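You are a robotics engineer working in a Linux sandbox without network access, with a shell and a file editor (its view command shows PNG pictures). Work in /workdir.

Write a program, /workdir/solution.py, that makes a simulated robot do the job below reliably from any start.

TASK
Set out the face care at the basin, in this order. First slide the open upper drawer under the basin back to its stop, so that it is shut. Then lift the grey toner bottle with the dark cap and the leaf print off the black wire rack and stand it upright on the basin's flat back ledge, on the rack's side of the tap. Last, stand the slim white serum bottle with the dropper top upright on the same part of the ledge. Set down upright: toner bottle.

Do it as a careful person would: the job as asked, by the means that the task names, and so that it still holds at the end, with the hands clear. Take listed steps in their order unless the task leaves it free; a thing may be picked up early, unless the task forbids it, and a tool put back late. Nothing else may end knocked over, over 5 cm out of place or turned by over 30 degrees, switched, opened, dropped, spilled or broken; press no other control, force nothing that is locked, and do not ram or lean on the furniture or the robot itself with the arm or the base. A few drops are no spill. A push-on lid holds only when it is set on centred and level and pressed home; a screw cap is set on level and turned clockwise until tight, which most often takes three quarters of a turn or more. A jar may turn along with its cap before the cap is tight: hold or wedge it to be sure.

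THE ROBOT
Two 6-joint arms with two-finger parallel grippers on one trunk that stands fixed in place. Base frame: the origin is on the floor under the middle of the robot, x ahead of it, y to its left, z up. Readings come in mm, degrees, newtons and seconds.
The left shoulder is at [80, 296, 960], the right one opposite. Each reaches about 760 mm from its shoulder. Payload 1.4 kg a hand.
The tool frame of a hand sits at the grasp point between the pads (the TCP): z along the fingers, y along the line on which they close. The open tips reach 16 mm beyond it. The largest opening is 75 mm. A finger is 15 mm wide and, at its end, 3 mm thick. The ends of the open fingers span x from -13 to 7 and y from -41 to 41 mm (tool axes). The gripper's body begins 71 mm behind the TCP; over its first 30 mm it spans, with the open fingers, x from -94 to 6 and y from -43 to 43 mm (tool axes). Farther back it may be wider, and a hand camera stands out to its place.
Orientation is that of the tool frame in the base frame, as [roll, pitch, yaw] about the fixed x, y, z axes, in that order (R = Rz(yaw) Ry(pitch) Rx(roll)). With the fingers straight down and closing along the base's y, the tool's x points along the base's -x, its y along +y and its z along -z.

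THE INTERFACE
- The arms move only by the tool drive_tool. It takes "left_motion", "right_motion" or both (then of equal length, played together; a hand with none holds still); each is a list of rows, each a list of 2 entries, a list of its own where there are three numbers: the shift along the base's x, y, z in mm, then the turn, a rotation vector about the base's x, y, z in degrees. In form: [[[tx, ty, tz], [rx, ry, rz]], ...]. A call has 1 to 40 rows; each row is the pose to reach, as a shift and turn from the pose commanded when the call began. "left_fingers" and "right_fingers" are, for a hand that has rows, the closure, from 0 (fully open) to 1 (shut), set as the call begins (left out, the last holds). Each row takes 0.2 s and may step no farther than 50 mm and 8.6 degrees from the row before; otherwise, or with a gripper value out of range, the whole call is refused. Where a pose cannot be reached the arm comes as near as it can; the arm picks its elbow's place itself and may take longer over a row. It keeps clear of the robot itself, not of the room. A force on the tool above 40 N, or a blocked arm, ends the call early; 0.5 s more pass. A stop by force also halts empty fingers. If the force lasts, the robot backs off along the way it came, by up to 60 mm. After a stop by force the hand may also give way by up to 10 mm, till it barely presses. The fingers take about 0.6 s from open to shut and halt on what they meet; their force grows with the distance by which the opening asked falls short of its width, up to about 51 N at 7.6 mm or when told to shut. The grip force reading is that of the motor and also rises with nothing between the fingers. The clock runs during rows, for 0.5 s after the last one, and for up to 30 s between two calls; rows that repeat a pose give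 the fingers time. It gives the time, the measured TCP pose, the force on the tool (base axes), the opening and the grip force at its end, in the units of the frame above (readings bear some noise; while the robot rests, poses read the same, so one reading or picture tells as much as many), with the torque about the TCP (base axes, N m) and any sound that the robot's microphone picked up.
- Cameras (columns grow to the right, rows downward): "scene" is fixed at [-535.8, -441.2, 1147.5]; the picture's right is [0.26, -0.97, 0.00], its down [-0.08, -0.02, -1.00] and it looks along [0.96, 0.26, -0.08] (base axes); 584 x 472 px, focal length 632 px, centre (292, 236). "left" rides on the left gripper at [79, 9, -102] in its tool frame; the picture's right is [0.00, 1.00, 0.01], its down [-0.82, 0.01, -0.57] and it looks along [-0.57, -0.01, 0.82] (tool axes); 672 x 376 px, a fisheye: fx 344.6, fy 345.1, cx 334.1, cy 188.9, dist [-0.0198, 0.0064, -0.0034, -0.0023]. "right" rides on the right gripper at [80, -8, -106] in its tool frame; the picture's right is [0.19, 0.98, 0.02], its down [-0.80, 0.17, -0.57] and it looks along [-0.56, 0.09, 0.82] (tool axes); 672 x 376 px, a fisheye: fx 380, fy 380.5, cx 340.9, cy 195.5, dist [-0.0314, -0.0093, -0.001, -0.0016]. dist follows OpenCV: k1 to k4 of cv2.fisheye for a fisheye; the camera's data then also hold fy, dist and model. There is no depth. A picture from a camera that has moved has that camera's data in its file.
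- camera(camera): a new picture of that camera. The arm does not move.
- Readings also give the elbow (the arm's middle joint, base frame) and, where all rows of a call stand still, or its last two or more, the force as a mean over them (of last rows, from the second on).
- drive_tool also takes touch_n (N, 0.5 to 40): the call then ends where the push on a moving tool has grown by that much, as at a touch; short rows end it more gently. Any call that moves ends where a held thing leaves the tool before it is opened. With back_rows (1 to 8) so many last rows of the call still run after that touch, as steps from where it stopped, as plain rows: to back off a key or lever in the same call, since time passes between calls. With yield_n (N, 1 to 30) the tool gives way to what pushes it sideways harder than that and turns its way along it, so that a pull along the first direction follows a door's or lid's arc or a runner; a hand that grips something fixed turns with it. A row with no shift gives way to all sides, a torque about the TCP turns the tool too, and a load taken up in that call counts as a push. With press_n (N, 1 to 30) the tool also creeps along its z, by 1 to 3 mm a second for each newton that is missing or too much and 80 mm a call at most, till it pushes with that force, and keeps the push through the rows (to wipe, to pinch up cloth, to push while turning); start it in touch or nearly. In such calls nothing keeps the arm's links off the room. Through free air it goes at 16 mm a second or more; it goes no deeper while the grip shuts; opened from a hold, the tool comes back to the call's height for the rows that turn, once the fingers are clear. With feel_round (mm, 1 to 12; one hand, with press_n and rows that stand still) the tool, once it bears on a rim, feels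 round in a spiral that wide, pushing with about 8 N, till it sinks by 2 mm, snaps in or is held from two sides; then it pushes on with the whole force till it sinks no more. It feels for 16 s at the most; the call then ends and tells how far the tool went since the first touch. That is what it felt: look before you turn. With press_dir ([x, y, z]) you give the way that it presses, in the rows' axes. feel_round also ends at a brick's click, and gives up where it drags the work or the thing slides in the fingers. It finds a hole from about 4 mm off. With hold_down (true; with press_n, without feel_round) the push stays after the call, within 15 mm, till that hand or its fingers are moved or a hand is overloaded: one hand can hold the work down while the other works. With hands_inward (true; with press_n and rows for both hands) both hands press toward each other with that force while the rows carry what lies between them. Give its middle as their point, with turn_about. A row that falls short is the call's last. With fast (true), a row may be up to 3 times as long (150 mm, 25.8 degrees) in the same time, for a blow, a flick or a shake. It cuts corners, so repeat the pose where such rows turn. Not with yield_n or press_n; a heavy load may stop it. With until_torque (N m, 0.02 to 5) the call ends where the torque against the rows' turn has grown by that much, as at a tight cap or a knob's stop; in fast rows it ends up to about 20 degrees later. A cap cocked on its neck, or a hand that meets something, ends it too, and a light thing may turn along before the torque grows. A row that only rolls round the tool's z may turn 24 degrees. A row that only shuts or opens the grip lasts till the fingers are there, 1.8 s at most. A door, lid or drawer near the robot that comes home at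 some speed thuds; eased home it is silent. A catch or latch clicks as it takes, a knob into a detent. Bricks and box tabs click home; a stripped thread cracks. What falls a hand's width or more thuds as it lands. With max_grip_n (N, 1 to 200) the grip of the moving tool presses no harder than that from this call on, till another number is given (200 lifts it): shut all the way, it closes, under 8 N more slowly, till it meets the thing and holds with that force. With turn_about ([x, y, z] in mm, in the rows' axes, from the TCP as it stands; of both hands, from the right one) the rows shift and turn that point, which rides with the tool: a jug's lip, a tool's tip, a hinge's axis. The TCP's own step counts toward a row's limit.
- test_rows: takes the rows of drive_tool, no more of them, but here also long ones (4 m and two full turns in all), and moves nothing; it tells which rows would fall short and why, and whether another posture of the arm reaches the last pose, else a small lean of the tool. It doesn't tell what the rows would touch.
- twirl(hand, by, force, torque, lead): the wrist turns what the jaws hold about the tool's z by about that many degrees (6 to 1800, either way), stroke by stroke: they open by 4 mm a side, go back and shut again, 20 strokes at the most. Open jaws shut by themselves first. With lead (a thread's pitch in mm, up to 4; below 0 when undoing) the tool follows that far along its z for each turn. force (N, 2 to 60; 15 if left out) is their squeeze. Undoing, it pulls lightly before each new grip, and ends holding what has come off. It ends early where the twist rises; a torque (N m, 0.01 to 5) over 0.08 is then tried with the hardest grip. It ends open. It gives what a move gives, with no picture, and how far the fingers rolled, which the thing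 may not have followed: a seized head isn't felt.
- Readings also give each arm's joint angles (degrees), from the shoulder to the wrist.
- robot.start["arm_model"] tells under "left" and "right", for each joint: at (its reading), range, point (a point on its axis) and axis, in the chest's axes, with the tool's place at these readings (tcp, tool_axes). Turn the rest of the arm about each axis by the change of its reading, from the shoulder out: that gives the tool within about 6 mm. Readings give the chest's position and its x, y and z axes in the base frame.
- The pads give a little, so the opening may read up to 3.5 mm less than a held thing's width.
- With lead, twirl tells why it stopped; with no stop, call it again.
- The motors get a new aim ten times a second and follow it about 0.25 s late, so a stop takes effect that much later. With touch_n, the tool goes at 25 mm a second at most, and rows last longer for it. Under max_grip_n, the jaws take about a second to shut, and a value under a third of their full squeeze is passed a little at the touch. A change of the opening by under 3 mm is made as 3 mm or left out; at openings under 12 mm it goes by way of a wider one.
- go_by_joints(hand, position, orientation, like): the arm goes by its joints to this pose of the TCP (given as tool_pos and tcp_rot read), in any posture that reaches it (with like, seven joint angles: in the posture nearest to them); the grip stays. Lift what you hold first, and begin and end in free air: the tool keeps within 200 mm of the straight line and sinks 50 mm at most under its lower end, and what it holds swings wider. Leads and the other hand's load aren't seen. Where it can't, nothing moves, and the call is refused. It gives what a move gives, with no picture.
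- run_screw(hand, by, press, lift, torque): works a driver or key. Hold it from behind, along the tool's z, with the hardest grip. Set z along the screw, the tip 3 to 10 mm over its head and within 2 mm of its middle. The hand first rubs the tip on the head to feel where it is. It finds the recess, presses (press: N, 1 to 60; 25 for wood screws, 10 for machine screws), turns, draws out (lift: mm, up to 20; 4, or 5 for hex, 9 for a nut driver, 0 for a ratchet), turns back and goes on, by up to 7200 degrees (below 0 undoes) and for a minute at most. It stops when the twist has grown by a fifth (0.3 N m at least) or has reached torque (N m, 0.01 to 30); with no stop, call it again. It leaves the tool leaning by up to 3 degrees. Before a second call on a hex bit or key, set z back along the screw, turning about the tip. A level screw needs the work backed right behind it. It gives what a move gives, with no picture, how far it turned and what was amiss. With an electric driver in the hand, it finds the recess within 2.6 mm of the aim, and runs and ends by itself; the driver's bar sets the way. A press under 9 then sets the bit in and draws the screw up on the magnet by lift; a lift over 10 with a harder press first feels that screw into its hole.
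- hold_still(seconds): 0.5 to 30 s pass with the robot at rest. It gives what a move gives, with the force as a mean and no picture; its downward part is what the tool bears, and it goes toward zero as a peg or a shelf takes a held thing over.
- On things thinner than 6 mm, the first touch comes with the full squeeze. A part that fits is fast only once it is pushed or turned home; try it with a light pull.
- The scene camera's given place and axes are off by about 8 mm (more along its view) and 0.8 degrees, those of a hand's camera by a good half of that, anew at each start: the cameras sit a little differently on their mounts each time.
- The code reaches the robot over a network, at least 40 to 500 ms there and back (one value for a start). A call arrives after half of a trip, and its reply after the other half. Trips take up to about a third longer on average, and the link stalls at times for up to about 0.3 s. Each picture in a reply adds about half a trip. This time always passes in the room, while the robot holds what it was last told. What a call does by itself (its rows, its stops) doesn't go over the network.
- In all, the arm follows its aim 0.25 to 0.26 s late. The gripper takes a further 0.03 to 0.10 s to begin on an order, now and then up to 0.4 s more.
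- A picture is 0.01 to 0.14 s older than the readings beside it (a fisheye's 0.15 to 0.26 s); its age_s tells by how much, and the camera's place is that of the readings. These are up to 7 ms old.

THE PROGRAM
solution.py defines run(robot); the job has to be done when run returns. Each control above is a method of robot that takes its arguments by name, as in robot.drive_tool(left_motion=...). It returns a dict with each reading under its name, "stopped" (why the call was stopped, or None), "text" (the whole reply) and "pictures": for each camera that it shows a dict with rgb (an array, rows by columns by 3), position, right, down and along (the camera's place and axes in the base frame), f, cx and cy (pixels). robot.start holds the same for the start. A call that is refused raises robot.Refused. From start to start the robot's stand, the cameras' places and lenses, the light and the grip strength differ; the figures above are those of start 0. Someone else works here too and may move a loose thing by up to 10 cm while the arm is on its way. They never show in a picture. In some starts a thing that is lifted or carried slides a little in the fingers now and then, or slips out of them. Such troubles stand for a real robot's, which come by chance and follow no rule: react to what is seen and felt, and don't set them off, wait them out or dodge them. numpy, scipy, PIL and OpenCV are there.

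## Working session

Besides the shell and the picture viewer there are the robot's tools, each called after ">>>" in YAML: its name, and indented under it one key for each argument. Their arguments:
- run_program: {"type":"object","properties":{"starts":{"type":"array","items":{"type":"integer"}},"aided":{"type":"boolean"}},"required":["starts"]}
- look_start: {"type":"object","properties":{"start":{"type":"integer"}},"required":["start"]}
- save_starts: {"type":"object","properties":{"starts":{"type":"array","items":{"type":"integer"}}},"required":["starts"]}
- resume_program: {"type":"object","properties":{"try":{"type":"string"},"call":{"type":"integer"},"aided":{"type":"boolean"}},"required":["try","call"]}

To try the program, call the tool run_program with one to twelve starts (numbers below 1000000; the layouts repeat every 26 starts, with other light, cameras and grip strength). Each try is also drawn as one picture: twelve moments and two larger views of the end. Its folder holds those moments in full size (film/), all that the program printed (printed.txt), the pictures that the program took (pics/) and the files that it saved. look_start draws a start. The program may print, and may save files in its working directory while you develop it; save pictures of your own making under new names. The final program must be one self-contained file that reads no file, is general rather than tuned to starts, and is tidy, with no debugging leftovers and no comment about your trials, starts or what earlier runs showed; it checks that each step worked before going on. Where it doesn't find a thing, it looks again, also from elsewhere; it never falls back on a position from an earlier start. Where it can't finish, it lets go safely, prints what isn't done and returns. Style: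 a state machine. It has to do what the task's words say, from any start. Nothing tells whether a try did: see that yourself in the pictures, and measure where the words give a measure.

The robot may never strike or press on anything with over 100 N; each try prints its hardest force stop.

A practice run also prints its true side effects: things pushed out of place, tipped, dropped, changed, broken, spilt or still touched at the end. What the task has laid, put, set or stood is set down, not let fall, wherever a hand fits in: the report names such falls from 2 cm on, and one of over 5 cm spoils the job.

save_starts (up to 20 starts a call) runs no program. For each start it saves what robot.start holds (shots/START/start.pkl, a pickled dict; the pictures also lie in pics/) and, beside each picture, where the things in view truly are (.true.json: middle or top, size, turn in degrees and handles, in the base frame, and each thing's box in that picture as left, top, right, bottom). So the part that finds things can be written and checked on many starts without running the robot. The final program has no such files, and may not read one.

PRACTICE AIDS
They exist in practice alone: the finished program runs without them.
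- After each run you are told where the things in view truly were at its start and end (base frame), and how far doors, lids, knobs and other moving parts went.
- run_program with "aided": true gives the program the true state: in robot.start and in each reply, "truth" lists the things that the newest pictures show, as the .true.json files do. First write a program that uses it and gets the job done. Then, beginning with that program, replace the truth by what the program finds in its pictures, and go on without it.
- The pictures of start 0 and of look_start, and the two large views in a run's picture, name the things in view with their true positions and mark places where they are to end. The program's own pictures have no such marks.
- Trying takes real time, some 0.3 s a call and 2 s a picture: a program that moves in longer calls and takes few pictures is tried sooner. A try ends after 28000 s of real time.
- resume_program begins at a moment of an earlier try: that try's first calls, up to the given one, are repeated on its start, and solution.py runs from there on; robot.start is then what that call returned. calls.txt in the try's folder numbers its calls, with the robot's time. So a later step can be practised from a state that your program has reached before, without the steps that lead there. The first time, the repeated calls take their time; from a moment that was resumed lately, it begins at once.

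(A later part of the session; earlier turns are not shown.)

>>> run_program:
  starts: [28,31,32,34,35,36,37,39,40,45]
  aided: true

```text
start 28: the program ran to its end; ended at 268 s after 119 calls; force stops 0; side effects: none; picture: runs/014_start28/film.png
truly, at the start (base frame, mm): upper vanity drawer middle [627.0, -63.0, 599.0], slid to 80.0 (shut 0.0, open 290.0); face toner bottle middle [654.0, -516.0, 1071.0], turned -162.0 degrees; basin ledge top [695.0, -430.0, 847.0], turned -142.0 degrees; face serum bottle middle [565.0, -535.0, 1075.0], turned -170.0 degrees; face cleanser bottle pump middle [280.0, -439.0, 700.0], slid to -0.0 (shut 0.0, open 14.0); pothos vine middle [478.0, -549.0, 834.0], turned to 0.0 degrees (shut -25.0, open 25.0); hair oil bottle pump middle [340.0, -494.0, 708.0], slid to -0.0 (shut 0.0, open 14.0); face toner bottle middle [353.0, -312.0, 625.0], turned -172.0 degrees; self tan tube middle [412.0, -397.0, 626.0], turned -167.0 degrees; hair mask jar middle [315.0, -371.0, 607.0], turned -172.0 degrees; door handle middle [578.0, 334.0, 1018.0], turned to -0.0 degrees (shut 0.0, open 40.0); mascara middle [382.0, -465.0, 605.0], turned -142.0 degrees; oak door middle [438.0, 581.0, 995.0], turned to 9.0 degrees (shut 0.0, open 100.0); face cleanser pump bottle middle [280.0, -444.0, 610.0], turned -172.0 degrees; travel shampoo bottle middle [649.0, -462.0, 1045.0], turned -180.0 degrees; pothos vine middle [480.0, -549.0, 1103.0], turned to 0.0 degrees (shut -25.0, open 25.0)
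truly, at the end (base frame, mm): upper vanity drawer middle [677.0, -126.0, 599.0], slid to -0.0 (shut 0.0, open 290.0); face toner bottle middle [728.0, -394.0, 906.0], turned -152.0 degrees; basin ledge top [695.0, -430.0, 847.0], turned -142.0 degrees; face serum bottle middle [647.0, -454.0, 910.0], turned -127.0 degrees; travel shampoo bottle middle [649.0, -462.0, 1045.0], turned -180.0 degrees; micellar water bottle middle [611.0, -533.0, 1095.0], turned -162.0 degrees; pothos vine middle [480.0, -549.0, 1103.0], turned to 0.0 degrees (shut -25.0, open 25.0); basin mixer collar middle [834.0, -322.0, 959.0], turned to 90.0 degrees (shut 0.0, open 90.0); basin tap lever middle [835.0, -320.0, 987.0], turned to -0.0 degrees (shut 0.0, open 25.0); pothos vine middle [478.0, -549.0, 834.0], turned to 0.0 degrees (shut -25.0, open 25.0); basin plug middle [739.0, -207.0, 786.0], slid to -0.0 (shut 0.0, open 18.0); door handle middle [578.0, 334.0, 1018.0], turned to -0.0 degrees (shut 0.0, open 40.0); oak door middle [438.0, 581.0, 995.0], turned to 9.0 degrees (shut 0.0, open 100.0); sea shell middle [802.0, -453.0, 1245.0], turned -51.0 degrees; hair oil bottle pump middle [340.0, -494.0, 708.0], slid to -0.0 (shut 0.0, open 14.0); self tan tube middle [412.0, -397.0, 626.0], turned -167.0 degrees
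truly, parts that move: upper vanity drawer slides from 0 (shut) to 290 (open) mm: 80 at the start, -0 to 80 on the way, -0 at the end; face cleanser bottle pump slides from 0 (shut) to 14 (open) mm: -0 at the start, -0 to -0 on the way, -0 at the end; pothos vine turns from -25 (shut) to 25 (open) degrees: 0 at the start, 0 to 0 on the way, 0 at the end; hair oil bottle pump slides from 0 (shut) to 14 (open) mm: -0 at the start, -0 to -0 on the way, -0 at the end; door handle turns from 0 (shut) to 40 (open) degrees: -0 at the start, -0 to -0 on the way, -0 at the end; oak door turns from 0 (shut) to 100 (open) degrees: 9 at the start, 9 to 9 on the way, 9 at the end; pothos vine turns from -25 (shut) to 25 (open) degrees: 0 at the start, 0 to 0 on the way, 0 at the end; pothos vine turns from -25 (shut) to 25 (open) degrees: -0 at the start, -0 to -0 on the way, -0 at the end
The job is done.

start 31: the program ran to its end; ended at 260 s after 120 calls; force stops 0; side effects: none; picture: runs/014_start31/film.png
truly, at the start (base frame, mm): upper vanity drawer middle [487.0, -122.0, 595.0], slid to 80.0 (shut 0.0, open 290.0); face toner bottle middle [520.0, -574.0, 1066.0], turned -161.0 degrees; basin ledge top [560.0, -488.0, 844.0], turned -141.0 degrees; face serum bottle middle [431.0, -587.0, 1069.0], turned -173.0 degrees; door handle middle [432.0, 274.0, 1014.0], turned to -0.0 degrees (shut 0.0, open 40.0); basin plug middle [600.0, -264.0, 782.0], slid to -0.0 (shut 0.0, open 18.0); oak door middle [289.0, 519.0, 992.0], turned to 9.0 degrees (shut 0.0, open 100.0); travel shampoo bottle middle [514.0, -521.0, 1041.0], turned -155.0 degrees; hand cream tube middle [470.0, -359.0, 596.0], turned -142.0 degrees; basin mixer collar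 middle [697.0, -379.0, 956.0], turned to 90.0 degrees (shut 0.0, open 90.0); pothos vine middle [344.0, -610.0, 831.0], turned to 0.0 degrees (shut -25.0, open 25.0); roll-on middle [514.0, -325.0, 588.0], turned -165.0 degrees; basin tap lever middle [698.0, -376.0, 983.0], turned to -0.0 degrees (shut 0.0, open 25.0); self tan tube middle [276.0, -459.0, 628.0], turned -166.0 degrees; plasters box middle [566.0, -281.0, 589.0], turned -135.0 degrees; face toner bottle middle [216.0, -374.0, 614.0], turned -171.0 degrees
truly, at the end (base frame, mm): upper vanity drawer middle [537.0, -184.0, 595.0], slid to 0.1 (shut 0.0, open 290.0); face toner bottle middle [598.0, -459.0, 902.0], turned -158.0 degrees; basin ledge top [560.0, -488.0, 844.0], turned -141.0 degrees; face serum bottle middle [543.0, -484.0, 905.0], turned 169.0 degrees; door handle middle [432.0, 274.0, 1014.0], turned to -0.0 degrees (shut 0.0, open 40.0); travel shampoo bottle middle [514.0, -521.0, 1041.0], turned -155.0 degrees; micellar water bottle middle [477.0, -593.0, 1094.0], turned -161.0 degrees; basin mixer collar middle [697.0, -379.0, 956.0], turned to 90.0 degrees (shut 0.0, open 90.0); basin tap lever middle [698.0, -376.0, 983.0], turned to -0.0 degrees (shut 0.0, open 25.0); pothos vine middle [344.0, -610.0, 831.0], turned to 0.0 degrees (shut -25.0, open 25.0); basin plug middle [600.0, -264.0, 782.0], slid to -0.0 (shut 0.0, open 18.0); pothos vine middle [346.0, -610.0, 1099.0], turned to 0.0 degrees (shut -25.0, open 25.0); oak door middle [289.0, 519.0, 992.0], turned to 9.0 degrees (shut 0.0, open 100.0); votive candle middle [539.0, -614.0, 1237.0], turned -111.0 degrees; sea shell middle [658.0, -506.0, 1226.0], turned 157.0 degrees; self tan tube middle [276.0, -459.0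, 628.0], turned -166.0 degrees
truly, parts that move: upper vanity drawer slides from 0 (shut) to 290 (open) mm: 80 at the start, 0.1 to 80 on the way, 0.1 at the end; door handle turns from 0 (shut) to 40 (open) degrees: -0 at the start, -0 to -0 on the way, -0 at the end; basin plug slides from 0 (shut) to 18 (open) mm: -0 at the start, -0 to -0 on the way, -0 at the end; oak door turns from 0 (shut) to 100 (open) degrees: 9 at the start, 9 to 9 on the way, 9 at the end; basin mixer collar turns from 0 (shut) to 90 (open) degrees: 90 at the start, 90 to 90 on the way, 90 at the end; pothos vine turns from -25 (shut) to 25 (open) degrees: 0 at the start, 0 to 0 on the way, 0 at the end; basin tap lever turns from 0 (shut) to 25 (open) degrees: -0 at the start, -0 to -0 on the way, -0 at the end; pothos vine turns from -25 (shut) to 25 (open) degrees: 0 at the start, 0 to 0 on the way, 0 at the end
The job is done.

start 32: the program ran to its end; ended at 249 s after 125 calls; force stops 0; side effects: none; picture: runs/014_start32/film.png
truly, at the start (base frame, mm): upper vanity drawer middle [620.0, 6.0, 599.0], slid to 80.0 (shut 0.0, open 290.0); face toner bottle middle [671.0, -443.0, 1072.0], turned -158.0 degrees; basin ledge top [707.0, -357.0, 847.0], turned -138.0 degrees; face serum bottle middle [580.0, -470.0, 1074.0], turned -158.0 degrees; pothos vine middle [497.0, -487.0, 834.0], turned to 0.0 degrees (shut -25.0, open 25.0); door handle middle [549.0, 400.0, 1018.0], turned to -0.0 degrees (shut 0.0, open 40.0); hair oil bottle pump middle [356.0, -440.0, 708.0], slid to -0.0 (shut 0.0, open 14.0); face cleanser bottle pump middle [293.0, -388.0, 700.0], slid to -0.0 (shut 0.0, open 14.0); self tan tube middle [422.0, -339.0,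 627.0], turned -163.0 degrees; face toner bottle middle [359.0, -257.0, 625.0], turned -168.0 degrees; hair mask jar middle [324.0, -318.0, 606.0], turned -168.0 degrees; mascara middle [396.0, -409.0, 605.0], turned -138.0 degrees; pothos vine middle [499.0, -487.0, 1103.0], turned to 0.0 degrees (shut -25.0, open 25.0); face cleanser pump bottle middle [294.0, -392.0, 610.0], turned -168.0 degrees; hair oil pump bottle middle [356.0, -444.0, 614.0], turned -178.0 degrees; travel shampoo bottle middle [661.0, -394.0, 1045.0], turned -132.0 degrees
truly, at the end (base frame, mm): upper vanity drawer middle [673.0, -54.0, 599.0], slid to -0.0 (shut 0.0, open 290.0); face toner bottle middle [752.0, -334.0, 908.0], turned -143.0 degrees; basin ledge top [707.0, -357.0, 847.0], turned -138.0 degrees; face serum bottle middle [689.0, -350.0, 910.0], turned -159.0 degrees; travel shampoo bottle middle [661.0, -394.0, 1045.0], turned -132.0 degrees; door handle middle [549.0, 400.0, 1018.0], turned to -0.0 degrees (shut 0.0, open 40.0); micellar water bottle middle [628.0, -464.0, 1097.0], turned -158.0 degrees; pothos vine middle [497.0, -487.0, 834.0], turned to 0.0 degrees (shut -25.0, open 25.0); basin mixer collar middle [840.0, -241.0, 959.0], turned to 90.0 degrees (shut 0.0, open 90.0); basin tap lever middle [841.0, -239.0, 987.0], turned to -0.0 degrees (shut 0.0, open 25.0); pothos vine middle [499.0, -487.0, 1103.0], turned to 0.0 degrees (shut -25.0, open 25.0); basin plug middle [739.0, -131.0, 786.0], slid to -0.0 (shut 0.0, open 18.0); oak door middle [396.0, 639.0, 995.0], turned to 9.0 degrees (shut 0.0, open 100.0); sea shell middle [774.0, -403.0, 1230.0], turned -169.0 degrees; hand cream tube middle [671.0, -297.0, 599.0], turned -140.0 degrees; self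 tan tube middle [422.0, -339.0, 627.0], turned -163.0 degrees
truly, parts that move: upper vanity drawer slides from 0 (shut) to 290 (open) mm: 80 at the start, -0 to 80 on the way, -0 at the end; pothos vine turns from -25 (shut) to 25 (open) degrees: 0 at the start, 0 to 0 on the way, 0 at the end; door handle turns from 0 (shut) to 40 (open) degrees: -0 at the start, -0 to -0 on the way, -0 at the end; hair oil bottle pump slides from 0 (shut) to 14 (open) mm: -0 at the start, -0 to -0 on the way, -0 at the end; face cleanser bottle pump slides from 0 (shut) to 14 (open) mm: -0 at the start, -0 to -0 on the way, -0 at the end; pothos vine turns from -25 (shut) to 25 (open) degrees: 0 at the start, 0 to 0 on the way, 0 at the end; oak door turns from 0 (shut) to 100 (open) degrees: 9 at the start, 9 to 9 on the way, 9 at the end; basin plug slides from 0 (shut) to 18 (open) mm: -0 at the start, -0 to -0 on the way, -0 at the end
The job is done.

start 34: the program ran to its end; ended at 278 s after 124 calls; force stops 0; side effects: none; picture: runs/014_start34/film.png
truly, at the start (base frame, mm): upper vanity drawer middle [633.0, 4.0, 597.0], slid to 80.0 (shut 0.0, open 290.0); face toner bottle middle [735.0, -437.0, 1070.0], turned -151.0 degrees; basin ledge top [762.0, -346.0, 846.0], turned -132.0 degrees; face serum bottle middle [656.0, -473.0, 1070.0], turned -162.0 degrees; face cleanser bottle pump middle [354.0, -425.0, 698.0], slid to -0.0 (shut 0.0, open 14.0); hair oil bottle pump middle [422.0, -469.0, 706.0], slid to -0.0 (shut 0.0, open 14.0); door handle middle [517.0, 387.0, 1016.0], turned to -0.0 degrees (shut 0.0, open 40.0); pothos vine middle [568.0, -500.0, 833.0], turned to 0.0 degrees (shut -25.0, open 25.0); face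 toner bottle middle [405.0, -287.0, 621.0], turned -162.0 degrees; hair mask jar middle [377.0, -352.0, 611.0], turned -162.0 degrees; self tan tube middle [477.0, -361.0, 629.0], turned -157.0 degrees; face cleanser pump bottle middle [355.0, -429.0, 608.0], turned -162.0 degrees; mascara middle [459.0, -433.0, 603.0], turned -132.0 degrees; oak door middle [338.0, 607.0, 994.0], turned to 9.0 degrees (shut 0.0, open 100.0); hair oil pump bottle middle [423.0, -474.0, 612.0], turned -172.0 degrees; night cream jar middle [304.0, -378.0, 577.0], turned -132.0 degrees
truly, at the end (base frame, mm): upper vanity drawer middle [693.0, -49.0, 597.0], slid to -0.0 (shut 0.0, open 290.0); face toner bottle middle [779.0, -314.0, 906.0], turned -143.0 degrees; basin ledge top [762.0, -346.0, 846.0], turned -132.0 degrees; face serum bottle middle [715.0, -376.0, 905.0], turned -117.0 degrees; travel shampoo bottle middle [719.0, -390.0, 1042.0], turned -146.0 degrees; micellar water bottle middle [699.0, -474.0, 1095.0], turned -125.0 degrees; pothos vine middle [568.0, -500.0, 833.0], turned to 0.0 degrees (shut -25.0, open 25.0); pothos vine middle [570.0, -499.0, 1101.0], turned to 0.0 degrees (shut -25.0, open 25.0); door handle middle [517.0, 387.0, 1016.0], turned to -0.0 degrees (shut 0.0, open 40.0); basin mixer collar middle [880.0, -216.0, 958.0], turned to 90.0 degrees (shut 0.0, open 90.0); basin tap lever middle [881.0, -214.0, 985.0], turned to -0.0 degrees (shut 0.0, open 25.0); basin plug middle [767.0, -118.0, 784.0], slid to -0.0 (shut 0.0, open 18.0); oak door middle [338.0, 607.0, 994.0], turned to 9.0 degrees (shut 0.0, open 100.0); hair oil bottle pump middle [422.0, -469.0, 706.0], slid to -0.0 (shut 0.0, open 14.0); self tan tube middle [477.0, -361.0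, 629.0], turned -157.0 degrees; votive candle middle [780.0, -485.0, 1239.0], turned -96.0 degrees
truly, parts that move: upper vanity drawer slides from 0 (shut) to 290 (open) mm: 80 at the start, -0 to 80 on the way, -0 at the end; face cleanser bottle pump slides from 0 (shut) to 14 (open) mm: -0 at the start, -0 to -0 on the way, -0 at the end; hair oil bottle pump slides from 0 (shut) to 14 (open) mm: -0 at the start, -0 to -0 on the way, -0 at the end; door handle turns from 0 (shut) to 40 (open) degrees: -0 at the start, -0 to -0 on the way, -0 at the end; pothos vine turns from -25 (shut) to 25 (open) degrees: 0 at the start, 0 to 0 on the way, 0 at the end; oak door turns from 0 (shut) to 100 (open) degrees: 9 at the start, 9 to 9 on the way, 9 at the end; pothos vine turns from -25 (shut) to 25 (open) degrees: 0 at the start, 0 to 0 on the way, 0 at the end; pothos vine turns from -25 (shut) to 25 (open) degrees: 0 at the start, 0 to 0 on the way, 0 at the end
The job is done.

start 35: the program ran to its end; ended at 338 s after 147 calls; force stops 0; side effects: none; picture: runs/014_start35/film.png
truly, at the start (base frame, mm): upper vanity drawer middle [687.0, 90.0, 595.0], slid to 80.0 (shut 0.0, open 290.0); face toner bottle middle [777.0, -354.0, 1068.0], turned -154.0 degrees; basin ledge top [806.0, -264.0, 843.0], turned -134.0 degrees; face serum bottle middle [690.0, -379.0, 1066.0], turned -152.0 degrees; face cleanser bottle pump middle [395.0, -331.0, 695.0], slid to -0.0 (shut 0.0, open 14.0); hair oil bottle pump middle [462.0, -377.0, 703.0], slid to -0.0 (shut 0.0, open 14.0); pothos vine middle [607.0, -412.0, 830.0], turned to 0.0 degrees (shut -25.0, open 25.0); hair mask jar middle [421.0, -259.0, 608.0], turned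 -164.0 degrees; door handle middle [582.0, 476.0, 1013.0], turned to -0.0 degrees (shut 0.0, open 40.0); face cleanser pump bottle middle [397.0, -335.0, 606.0], turned -164.0 degrees; hair oil pump bottle middle [463.0, -381.0, 610.0], turned -174.0 degrees; self tan tube middle [520.0, -270.0, 626.0], turned -159.0 degrees; mascara middle [500.0, -342.0, 602.0], turned -134.0 degrees; hand cream tube middle [316.0, -333.0, 599.0], turned -164.0 degrees; face toner bottle middle [450.0, -194.0, 610.0], turned -164.0 degrees; night cream jar middle [347.0, -282.0, 575.0], turned -134.0 degrees
truly, at the end (base frame, mm): upper vanity drawer middle [745.0, 35.0, 595.0], slid to 0.1 (shut 0.0, open 290.0); face toner bottle middle [785.0, -322.0, 904.0], turned -126.0 degrees; basin ledge top [806.0, -264.0, 843.0], turned -134.0 degrees; face serum bottle middle [741.0, -290.0, 902.0], turned -113.0 degrees; travel shampoo bottle middle [770.0, -306.0, 1041.0], turned -135.0 degrees; pothos vine middle [607.0, -412.0, 830.0], turned to 0.0 degrees (shut -25.0, open 25.0); micellar water bottle middle [729.0, -399.0, 1087.0], turned -153.0 degrees; pothos vine middle [609.0, -412.0, 1098.0], turned to 0.0 degrees (shut -25.0, open 25.0); door handle middle [582.0, 476.0, 1013.0], turned to -0.0 degrees (shut 0.0, open 40.0); basin plug middle [818.0, -36.0, 781.0], slid to -0.0 (shut 0.0, open 18.0); basin mixer collar middle [928.0, -137.0, 955.0], turned to 90.0 degrees (shut 0.0, open 90.0); basin tap lever middle [929.0, -135.0, 982.0], turned to -0.0 degrees (shut 0.0, open 25.0); hair oil bottle pump middle [462.0, -377.0, 703.0], slid to -0.0 (shut 0.0, open 14.0); self tan tube middle [520.0, -270.0, 626.0], turned -159.0 degrees; face cleanser bottle pump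 middle [395.0, -331.0, 695.0], slid to -0.0 (shut 0.0, open 14.0); hand cream tube middle [765.0, -208.0, 595.0], turned -135.0 degrees
truly, parts that move: upper vanity drawer slides from 0 (shut) to 290 (open) mm: 80 at the start, 0.1 to 80 on the way, 0.1 at the end; face cleanser bottle pump slides from 0 (shut) to 14 (open) mm: -0 at the start, -0 to -0 on the way, -0 at the end; hair oil bottle pump slides from 0 (shut) to 14 (open) mm: -0 at the start, -0 to -0 on the way, -0 at the end; pothos vine turns from -25 (shut) to 25 (open) degrees: 0 at the start, 0 to 0 on the way, 0 at the end; door handle turns from 0 (shut) to 40 (open) degrees: -0 at the start, -0 to -0 on the way, -0 at the end; pothos vine turns from -25 (shut) to 25 (open) degrees: 0 at the start, 0 to 0 on the way, 0 at the end; pothos vine turns from -25 (shut) to 25 (open) degrees: 0 at the start, 0 to 0 on the way, 0 at the end; basin plug slides from 0 (shut) to 18 (open) mm: -0 at the start, -0 to -0 on the way, -0 at the end
The job is done.

start 36: the program ran to its end; ended at 471 s after 175 calls; force stops 0; side effects: none; picture: runs/014_start36/film.png
truly, at the start (base frame, mm): upper vanity drawer middle [559.0, 111.0, 602.0], slid to 80.0 (shut 0.0, open 290.0); face toner bottle middle [655.0, -331.0, 1075.0], turned -153.0 degrees; basin ledge top [682.0, -242.0, 850.0], turned -133.0 degrees; face serum bottle middle [571.0, -374.0, 1075.0], turned -146.0 degrees; pothos vine middle [485.0, -392.0, 838.0], turned to 0.0 degrees (shut -25.0, open 25.0); hair oil bottle pump middle [340.0, -359.0, 711.0], slid to -0.0 (shut 0.0, open 14.0); face cleanser bottle pump middle [273.0, -314.0, 703.0], slid to -0.0 (shut 0.0, open 14.0); pothos vine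 middle [487.0, -392.0, 1106.0], turned to 0.0 degrees (shut -25.0, open 25.0); self tan tube middle [397.0, -252.0, 630.0], turned -158.0 degrees; mascara middle [378.0, -324.0, 607.0], turned -133.0 degrees; hair oil pump bottle middle [341.0, -364.0, 617.0], turned -173.0 degrees; travel shampoo bottle middle [635.0, -285.0, 1049.0], turned 179.0 degrees; hair mask jar middle [297.0, -242.0, 612.0], turned -163.0 degrees; micellar water bottle middle [610.0, -345.0, 1098.0], turned -122.0 degrees; face cleanser pump bottle middle [274.0, -318.0, 613.0], turned -163.0 degrees; face toner bottle middle [326.0, -177.0, 622.0], turned -163.0 degrees
truly, at the end (base frame, mm): upper vanity drawer middle [617.0, 56.0, 602.0], slid to -0.0 (shut 0.0, open 290.0); face toner bottle middle [716.0, -205.0, 911.0], turned -142.0 degrees; basin ledge top [682.0, -242.0, 850.0], turned -133.0 degrees; face serum bottle middle [647.0, -264.0, 911.0], turned -105.0 degrees; travel shampoo bottle middle [634.0, -284.0, 1049.0], turned 178.0 degrees; micellar water bottle middle [610.0, -345.0, 1098.0], turned -123.0 degrees; pothos vine middle [487.0, -392.0, 1106.0], turned to 0.0 degrees (shut -25.0, open 25.0); pothos vine middle [485.0, -392.0, 838.0], turned to 0.0 degrees (shut -25.0, open 25.0); basin tap lever middle [803.0, -111.0, 990.0], turned to -0.0 degrees (shut 0.0, open 25.0); basin mixer collar middle [802.0, -114.0, 962.0], turned to 90.0 degrees (shut 0.0, open 90.0); basin plug middle [691.0, -14.0, 789.0], slid to -0.0 (shut 0.0, open 18.0); hair oil bottle pump middle [340.0, -359.0, 711.0], slid to -0.0 (shut 0.0, open 14.0); pothos vine middle [492.0, -388.0, 1338.0], turned to -0.0 degrees (shut -25.0, open 25.0); sea shell middle [791.0, -248.0, 1249.0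], turned -43.0 degrees; face cleanser bottle pump middle [273.0, -314.0, 703.0], slid to -0.0 (shut 0.0, open 14.0); self tan tube middle [397.0, -252.0, 630.0], turned -158.0 degrees
truly, parts that move: upper vanity drawer slides from 0 (shut) to 290 (open) mm: 80 at the start, -0 to 80 on the way, -0 at the end; pothos vine turns from -25 (shut) to 25 (open) degrees: 0 at the start, 0 to 0 on the way, 0 at the end; hair oil bottle pump slides from 0 (shut) to 14 (open) mm: -0 at the start, -0 to -0 on the way, -0 at the end; face cleanser bottle pump slides from 0 (shut) to 14 (open) mm: -0 at the start, -0 to -0 on the way, -0 at the end; pothos vine turns from -25 (shut) to 25 (open) degrees: 0 at the start, 0 to 0 on the way, 0 at the end; basin plug slides from 0 (shut) to 18 (open) mm: -0 at the start, -0 to -0 on the way, -0 at the end; basin tap lever turns from 0 (shut) to 25 (open) degrees: -0 at the start, -0 to -0 on the way, -0 at the end; basin mixer collar turns from 0 (shut) to 90 (open) degrees: 90 at the start, 90 to 90 on the way, 90 at the end
approach: the serum is no longer where it was
lift: the serum has slid in the fingers and is put back for a new grip
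find_bottles: the serum is not seen standing anywhere
lift: the serum has slid in the fingers and is put back for a new grip
The job is done.

start 37: the program ran to its end; ended at 272 s after 113 calls; force stops 0; side effects: none; picture: runs/014_start37/film.png
truly, at the start (base frame, mm): upper vanity drawer middle [506.0, 88.0, 595.0], slid to 80.0 (shut 0.0, open 290.0); face toner bottle middle [604.0, -354.0, 1064.0], turned -153.0 degrees; basin ledge top [631.0, -263.0, 843.0], turned -133.0 degrees; face serum bottle middle [518.0, -393.0, 1067.0], turned -141.0 degrees; pothos vine middle [435.0, -415.0, 830.0], turned to 0.0 degrees (shut -25.0, open 25.0); hair oil bottle pump middle [290.0, -383.0, 704.0], slid to -0.0 (shut 0.0, open 14.0); face cleanser bottle pump middle [222.0, -338.0, 696.0], slid to -0.0 (shut 0.0, open 14.0); door handle middle [395.0, 472.0, 1014.0], turned to -0.0 degrees (shut 0.0, open 40.0); self tan tube middle [346.0, -275.0, 629.0], turned -158.0 degrees; pothos vine middle [437.0, -415.0, 1099.0], turned to 0.0 degrees (shut -25.0, open 25.0); hair mask jar middle [246.0, -265.0, 605.0], turned -163.0 degrees; mascara middle [327.0, -347.0, 599.0], turned -133.0 degrees; hair oil pump bottle middle [290.0, -387.0, 610.0], turned -173.0 degrees; face cleanser pump bottle middle [223.0, -342.0, 606.0], turned -163.0 degrees; face toner bottle middle [275.0, -200.0, 613.0], turned -163.0 degrees; travel shampoo bottle middle [589.0, -305.0, 1041.0], turned -160.0 degrees
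truly, at the end (base frame, mm): upper vanity drawer middle [565.0, 34.0, 595.0], slid to 0.0 (shut 0.0, open 290.0); face toner bottle middle [671.0, -224.0, 900.0], turned -129.0 degrees; basin ledge top [631.0, -263.0, 843.0], turned -133.0 degrees; face serum bottle middle [615.0, -261.0, 903.0], turned -132.0 degrees; travel shampoo bottle middle [589.0, -305.0, 1041.0], turned -160.0 degrees; door handle middle [395.0, 472.0, 1014.0], turned to -0.0 degrees (shut 0.0, open 40.0); micellar water bottle middle [562.0, -375.0, 1089.0], turned -157.0 degrees; pothos vine middle [435.0, -415.0, 830.0], turned to 0.0 degrees (shut -25.0, open 25.0); pothos vine middle [437.0, -415.0, 1099.0], turned to 0.0 degrees (shut -25.0, open 25.0); basin mixer collar middle [751.0, -135.0, 955.0], turned to 90.0 degrees (shut 0.0, open 90.0); basin tap lever middle [752.0, -133.0, 983.0], turned to -0.0 degrees (shut 0.0, open 25.0); basin plug middle [639.0, -36.0, 782.0], slid to -0.0 (shut 0.0, open 18.0); hand cream tube middle [591.0, -210.0, 596.0], turned -134.0 degrees; roll-on middle [629.0, -169.0, 586.0], turned -156.0 degrees; face toner bottle middle [275.0, -200.0, 613.0], turned -163.0 degrees; potted fern middle [713.0, -332.0, 1310.0], turned -83.0 degrees
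truly, parts that move: upper vanity drawer slides from 0 (shut) to 290 (open) mm: 80 at the start, -0 to 80 on the way, 0 at the end; pothos vine turns from -25 (shut) to 25 (open) degrees: 0 at the start, 0 to 0 on the way, 0 at the end; hair oil bottle pump slides from 0 (shut) to 14 (open) mm: -0 at the start, -0 to -0 on the way, -0 at the end; face cleanser bottle pump slides from 0 (shut) to 14 (open) mm: -0 at the start, -0 to -0 on the way, -0 at the end; door handle turns from 0 (shut) to 40 (open) degrees: -0 at the start, -0 to -0 on the way, -0 at the end; pothos vine turns from -25 (shut) to 25 (open) degrees: 0 at the start, 0 to 0 on the way, 0 at the end; pothos vine turns from -25 (shut) to 25 (open) degrees: -0 at the start, -0 to -0 on the way, -0 at the end; basin tap lever turns from 0 (shut) to 25 (open) degrees: -0 at the start, -0 to -0 on the way, -0 at the end
The job is done.

start 39: the program ran to its end; ended at 247 s after 110 calls; force stops 0; side effects: none; picture: runs/014_start39/film.png
truly, at the start (base frame, mm): upper vanity drawer middle [557.0, 69.0, 605.0], slid to 80.0 (shut 0.0, open 290.0); face toner bottle middle [684.0, -367.0, 1077.0], turned -148.0 degrees; basin ledge top [706.0, -274.0, 853.0], turned -129.0 degrees; face serum bottle middle [603.0, -407.0, 1077.0], turned -155.0 degrees; pothos vine middle [520.0, -438.0, 840.0], turned to 0.0 degrees (shut -25.0, open 25.0); hair oil bottle pump middle [373.0, -416.0, 713.0], slid to -0.0 (shut 0.0, open 14.0); face cleanser bottle pump middle [302.0, -376.0, 705.0], slid to -0.0 (shut 0.0, open 14.0); door handle middle [420.0, 444.0, 1023.0], turned to -0.0 degrees (shut 0.0, open 40.0); self tan tube middle [422.0, -305.0, 640.0], turned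 -154.0 degrees; face toner bottle middle [345.0, -235.0, 624.0], turned -159.0 degrees; hair mask jar middle [322.0, -302.0, 611.0], turned -159.0 degrees; mascara middle [408.0, -378.0, 605.0], turned -129.0 degrees; pothos vine middle [522.0, -438.0, 1108.0], turned to 0.0 degrees (shut -25.0, open 25.0); hair oil pump bottle middle [374.0, -421.0, 620.0], turned -169.0 degrees; face cleanser pump bottle middle [304.0, -380.0, 616.0], turned -159.0 degrees; travel shampoo bottle middle [668.0, -321.0, 1050.0], turned 176.0 degrees
truly, at the end (base frame, mm): upper vanity drawer middle [619.0, 19.0, 605.0], slid to -0.0 (shut 0.0, open 290.0); face toner bottle middle [724.0, -241.0, 912.0], turned -147.0 degrees; basin ledge top [706.0, -274.0, 853.0], turned -129.0 degrees; face serum bottle middle [668.0, -298.0, 913.0], turned -110.0 degrees; travel shampoo bottle middle [668.0, -321.0, 1050.0], turned 176.0 degrees; micellar water bottle middle [648.0, -394.0, 1099.0], turned -149.0 degrees; door handle middle [420.0, 444.0, 1023.0], turned to -0.0 degrees (shut 0.0, open 40.0); pothos vine middle [520.0, -438.0, 840.0], turned to 0.0 degrees (shut -25.0, open 25.0); pothos vine middle [522.0, -438.0, 1108.0], turned to 0.0 degrees (shut -25.0, open 25.0); basin mixer collar middle [816.0, -138.0, 965.0], turned to 90.0 degrees (shut 0.0, open 90.0); basin tap lever middle [817.0, -135.0, 992.0], turned to -0.0 degrees (shut 0.0, open 25.0); basin plug middle [698.0, -46.0, 791.0], slid to -0.0 (shut 0.0, open 18.0); sea shell middle [805.0, -270.0, 1235.0], turned 169.0 degrees; hair oil bottle pump middle [373.0, -416.0, 713.0], slid to -0.0 (shut 0.0, open 14.0); oak door middle [228.0, 654.0, 1001.0], turned to 9.0 degrees (shut 0.0, open 100.0); self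 tan tube middle [422.0, -305.0, 640.0], turned -154.0 degrees
truly, parts that move: upper vanity drawer slides from 0 (shut) to 290 (open) mm: 80 at the start, -0 to 80 on the way, -0 at the end; pothos vine turns from -25 (shut) to 25 (open) degrees: 0 at the start, 0 to 0 on the way, 0 at the end; hair oil bottle pump slides from 0 (shut) to 14 (open) mm: -0 at the start, -0 to -0 on the way, -0 at the end; face cleanser bottle pump slides from 0 (shut) to 14 (open) mm: -0 at the start, -0 to -0 on the way, -0 at the end; door handle turns from 0 (shut) to 40 (open) degrees: -0 at the start, -0 to -0 on the way, -0 at the end; pothos vine turns from -25 (shut) to 25 (open) degrees: 0 at the start, 0 to 0 on the way, 0 at the end; pothos vine turns from -25 (shut) to 25 (open) degrees: -0 at the start, -0 to -0 on the way, -0 at the end; oak door turns from 0 (shut) to 100 (open) degrees: 9 at the start, 9 to 9 on the way, 9 at the end
The job is done.

start 40: the program ran to its end; ended at 354 s after 141 calls; force stops 0; side effects: none; picture: runs/014_start40/film.png
truly, at the start (base frame, mm): upper vanity drawer middle [649.0, -98.0, 608.0], slid to 80.0 (shut 0.0, open 290.0); face toner bottle middle [703.0, -546.0, 1079.0], turned -156.0 degrees; basin ledge top [738.0, -460.0, 856.0], turned -138.0 degrees; face serum bottle middle [609.0, -571.0, 1080.0], turned -169.0 degrees; face cleanser bottle pump middle [323.0, -492.0, 708.0], slid to -0.0 (shut 0.0, open 14.0); face toner bottle middle [389.0, -361.0, 629.0], turned -168.0 degrees; oak door middle [425.0, 535.0, 1004.0], turned to 9.0 degrees (shut 0.0, open 100.0); hair oil bottle pump middle [386.0, -544.0, 716.0], slid to -0.0 (shut 0.0, open 14.0); self tan tube middle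 [452.0, -443.0, 643.0], turned -163.0 degrees; hair mask jar middle [354.0, -423.0, 614.0], turned -168.0 degrees; door handle middle [578.0, 296.0, 1026.0], turned to -0.0 degrees (shut 0.0, open 40.0); pothos vine middle [527.0, -591.0, 843.0], turned to 0.0 degrees (shut -25.0, open 25.0); face cleanser pump bottle middle [324.0, -497.0, 619.0], turned -168.0 degrees; mascara middle [426.0, -513.0, 612.0], turned -138.0 degrees; night cream jar middle [278.0, -439.0, 586.0], turned -138.0 degrees; hair oil pump bottle middle [386.0, -548.0, 623.0], turned -178.0 degrees
truly, at the end (base frame, mm): upper vanity drawer middle [702.0, -157.0, 608.0], slid to 0.0 (shut 0.0, open 290.0); face toner bottle middle [764.0, -420.0, 915.0], turned -153.0 degrees; basin ledge top [738.0, -460.0, 856.0], turned -138.0 degrees; face serum bottle middle [689.0, -485.0, 916.0], turned -124.0 degrees; travel shampoo bottle middle [696.0, -497.0, 1054.0], turned -149.0 degrees; micellar water bottle middle [658.0, -571.0, 1100.0], turned 179.0 degrees; pothos vine middle [527.0, -591.0, 843.0], turned to 0.0 degrees (shut -25.0, open 25.0); pothos vine middle [529.0, -591.0, 1111.0], turned to 0.0 degrees (shut -25.0, open 25.0); oak door middle [425.0, 535.0, 1004.0], turned to 9.0 degrees (shut 0.0, open 100.0); basin mixer collar middle [870.0, -345.0, 968.0], turned to 90.0 degrees (shut 0.0, open 90.0); basin tap lever middle [871.0, -343.0, 995.0], turned to -0.0 degrees (shut 0.0, open 25.0); basin plug middle [769.0, -235.0, 794.0], slid to -0.0 (shut 0.0, open 18.0); door handle middle [578.0, 296.0, 1026.0], turned to -0.0 degrees (shut 0.0, open 40.0); hair oil bottle pump middle [386.0, -544.0, 716.0], slid to -0.0 (shut 0.0, open 14.0); self tan tube middle [452.0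, -443.0, 643.0], turned -163.0 degrees; face cleanser bottle pump middle [323.0, -492.0, 708.0], slid to -0.0 (shut 0.0, open 14.0)
truly, parts that move: upper vanity drawer slides from 0 (shut) to 290 (open) mm: 80 at the start, 0 to 80 on the way, 0 at the end; face cleanser bottle pump slides from 0 (shut) to 14 (open) mm: -0 at the start, -0 to -0 on the way, -0 at the end; oak door turns from 0 (shut) to 100 (open) degrees: 9 at the start, 9 to 9 on the way, 9 at the end; hair oil bottle pump slides from 0 (shut) to 14 (open) mm: -0 at the start, -0 to -0 on the way, -0 at the end; door handle turns from 0 (shut) to 40 (open) degrees: -0 at the start, -0 to -0 on the way, -0 at the end; pothos vine turns from -25 (shut) to 25 (open) degrees: 0 at the start, 0 to 0 on the way, 0 at the end; pothos vine turns from -25 (shut) to 25 (open) degrees: 0 at the start, 0 to 0 on the way, 0 at the end; pothos vine turns from -25 (shut) to 25 (open) degrees: 0 at the start, 0 to 0 on the way, 0 at the end
grip: the toner is not squarely in the fingers
The job is done.

start 45: the program ran to its end; ended at 389 s after 179 calls; force stops 0; side effects: mini shampoo tipped; mini shampoo was pushed out of place; picture: runs/014_start45/film.png
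truly, at the start (base frame, mm): upper vanity drawer middle [669.0, 86.0, 605.0], slid to 80.0 (shut 0.0, open 290.0); face toner bottle middle [777.0, -355.0, 1078.0], turned -151.0 degrees; basin ledge top [803.0, -262.0, 853.0], turned -131.0 degrees; face serum bottle middle [701.0, -388.0, 1078.0], turned -150.0 degrees; face cleanser bottle pump middle [395.0, -346.0, 706.0], slid to -0.0 (shut 0.0, open 14.0); hair oil bottle pump middle [464.0, -390.0, 714.0], slid to -0.0 (shut 0.0, open 14.0); pothos vine middle [610.0, -418.0, 841.0], turned to 0.0 degrees (shut -25.0, open 25.0); door handle middle [548.0, 467.0, 1024.0], turned to -0.0 degrees (shut 0.0, open 40.0); hair mask jar middle [418.0, -274.0, 617.0], turned -161.0 degrees; face cleanser pump bottle middle [397.0, -351.0, 616.0], turned -161.0 degrees; self tan tube middle [518.0, -281.0, 638.0], turned -156.0 degrees; face toner bottle middle [445.0, -208.0, 621.0], turned -161.0 degrees; hair oil pump bottle middle [465.0, -394.0, 620.0], turned -171.0 degrees; hand cream tube middle [316.0, -352.0, 613.0], turned -161.0 degrees; mascara middle [501.0, -354.0, 607.0], turned -131.0 degrees; night cream jar middle [345.0, -300.0, 584.0], turned -131.0 degrees
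truly, at the end (base frame, mm): upper vanity drawer middle [729.0, 34.0, 605.0], slid to -0.0 (shut 0.0, open 290.0); face toner bottle middle [766.0, -307.0, 913.0], turned -138.0 degrees; basin ledge top [803.0, -262.0, 853.0], turned -131.0 degrees; face serum bottle middle [767.0, -259.0, 913.0], turned -101.0 degrees; travel shampoo bottle middle [753.0, -333.0, 1032.0], turned 99.0 degrees; pothos vine middle [610.0, -418.0, 841.0], turned to 0.0 degrees (shut -25.0, open 25.0); micellar water bottle middle [747.0, -386.0, 1101.0], turned -150.0 degrees; basin mixer collar middle [919.0, -131.0, 965.0], turned to 90.0 degrees (shut 0.0, open 90.0); basin plug middle [805.0, -35.0, 792.0], slid to -0.0 (shut 0.0, open 18.0); door handle middle [548.0, 467.0, 1024.0], turned to -0.0 degrees (shut 0.0, open 40.0); basin tap lever middle [920.0, -128.0, 993.0], turned to -0.0 degrees (shut 0.0, open 25.0); pothos vine middle [612.0, -418.0, 1109.0], turned to 0.0 degrees (shut -25.0, open 25.0); hand cream tube middle [757.0, -206.0, 610.0], turned -132.0 degrees; hair oil bottle pump middle [464.0, -390.0, 714.0], slid to -0.0 (shut 0.0, open 14.0); self tan tube middle [518.0, -281.0, 638.0], turned -156.0 degrees; roll-on middle [795.0, -165.0, 598.0], turned -155.0 degrees
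truly, parts that move: upper vanity drawer slides from 0 (shut) to 290 (open) mm: 80 at the start, -0 to 80 on the way, -0 at the end; face cleanser bottle pump slides from 0 (shut) to 14 (open) mm: -0 at the start, -0 to -0 on the way, -0 at the end; hair oil bottle pump slides from 0 (shut) to 14 (open) mm: -0 at the start, -0 to -0 on the way, -0 at the end; pothos vine turns from -25 (shut) to 25 (open) degrees: 0 at the start, 0 to 0 on the way, 0 at the end; door handle turns from 0 (shut) to 40 (open) degrees: -0 at the start, -0 to -0 on the way, -0 at the end; pothos vine turns from -25 (shut) to 25 (open) degrees: 0 at the start, 0 to 0 on the way, 0 at the end; basin plug slides from 0 (shut) to 18 (open) mm: -0 at the start, -0 to -0 on the way, -0 at the end; basin tap lever turns from 0 (shut) to 25 (open) degrees: -0 at the start, -0 to -0 on the way, -0 at the end
grip: the toner is not squarely in the fingers
The job is done.
```

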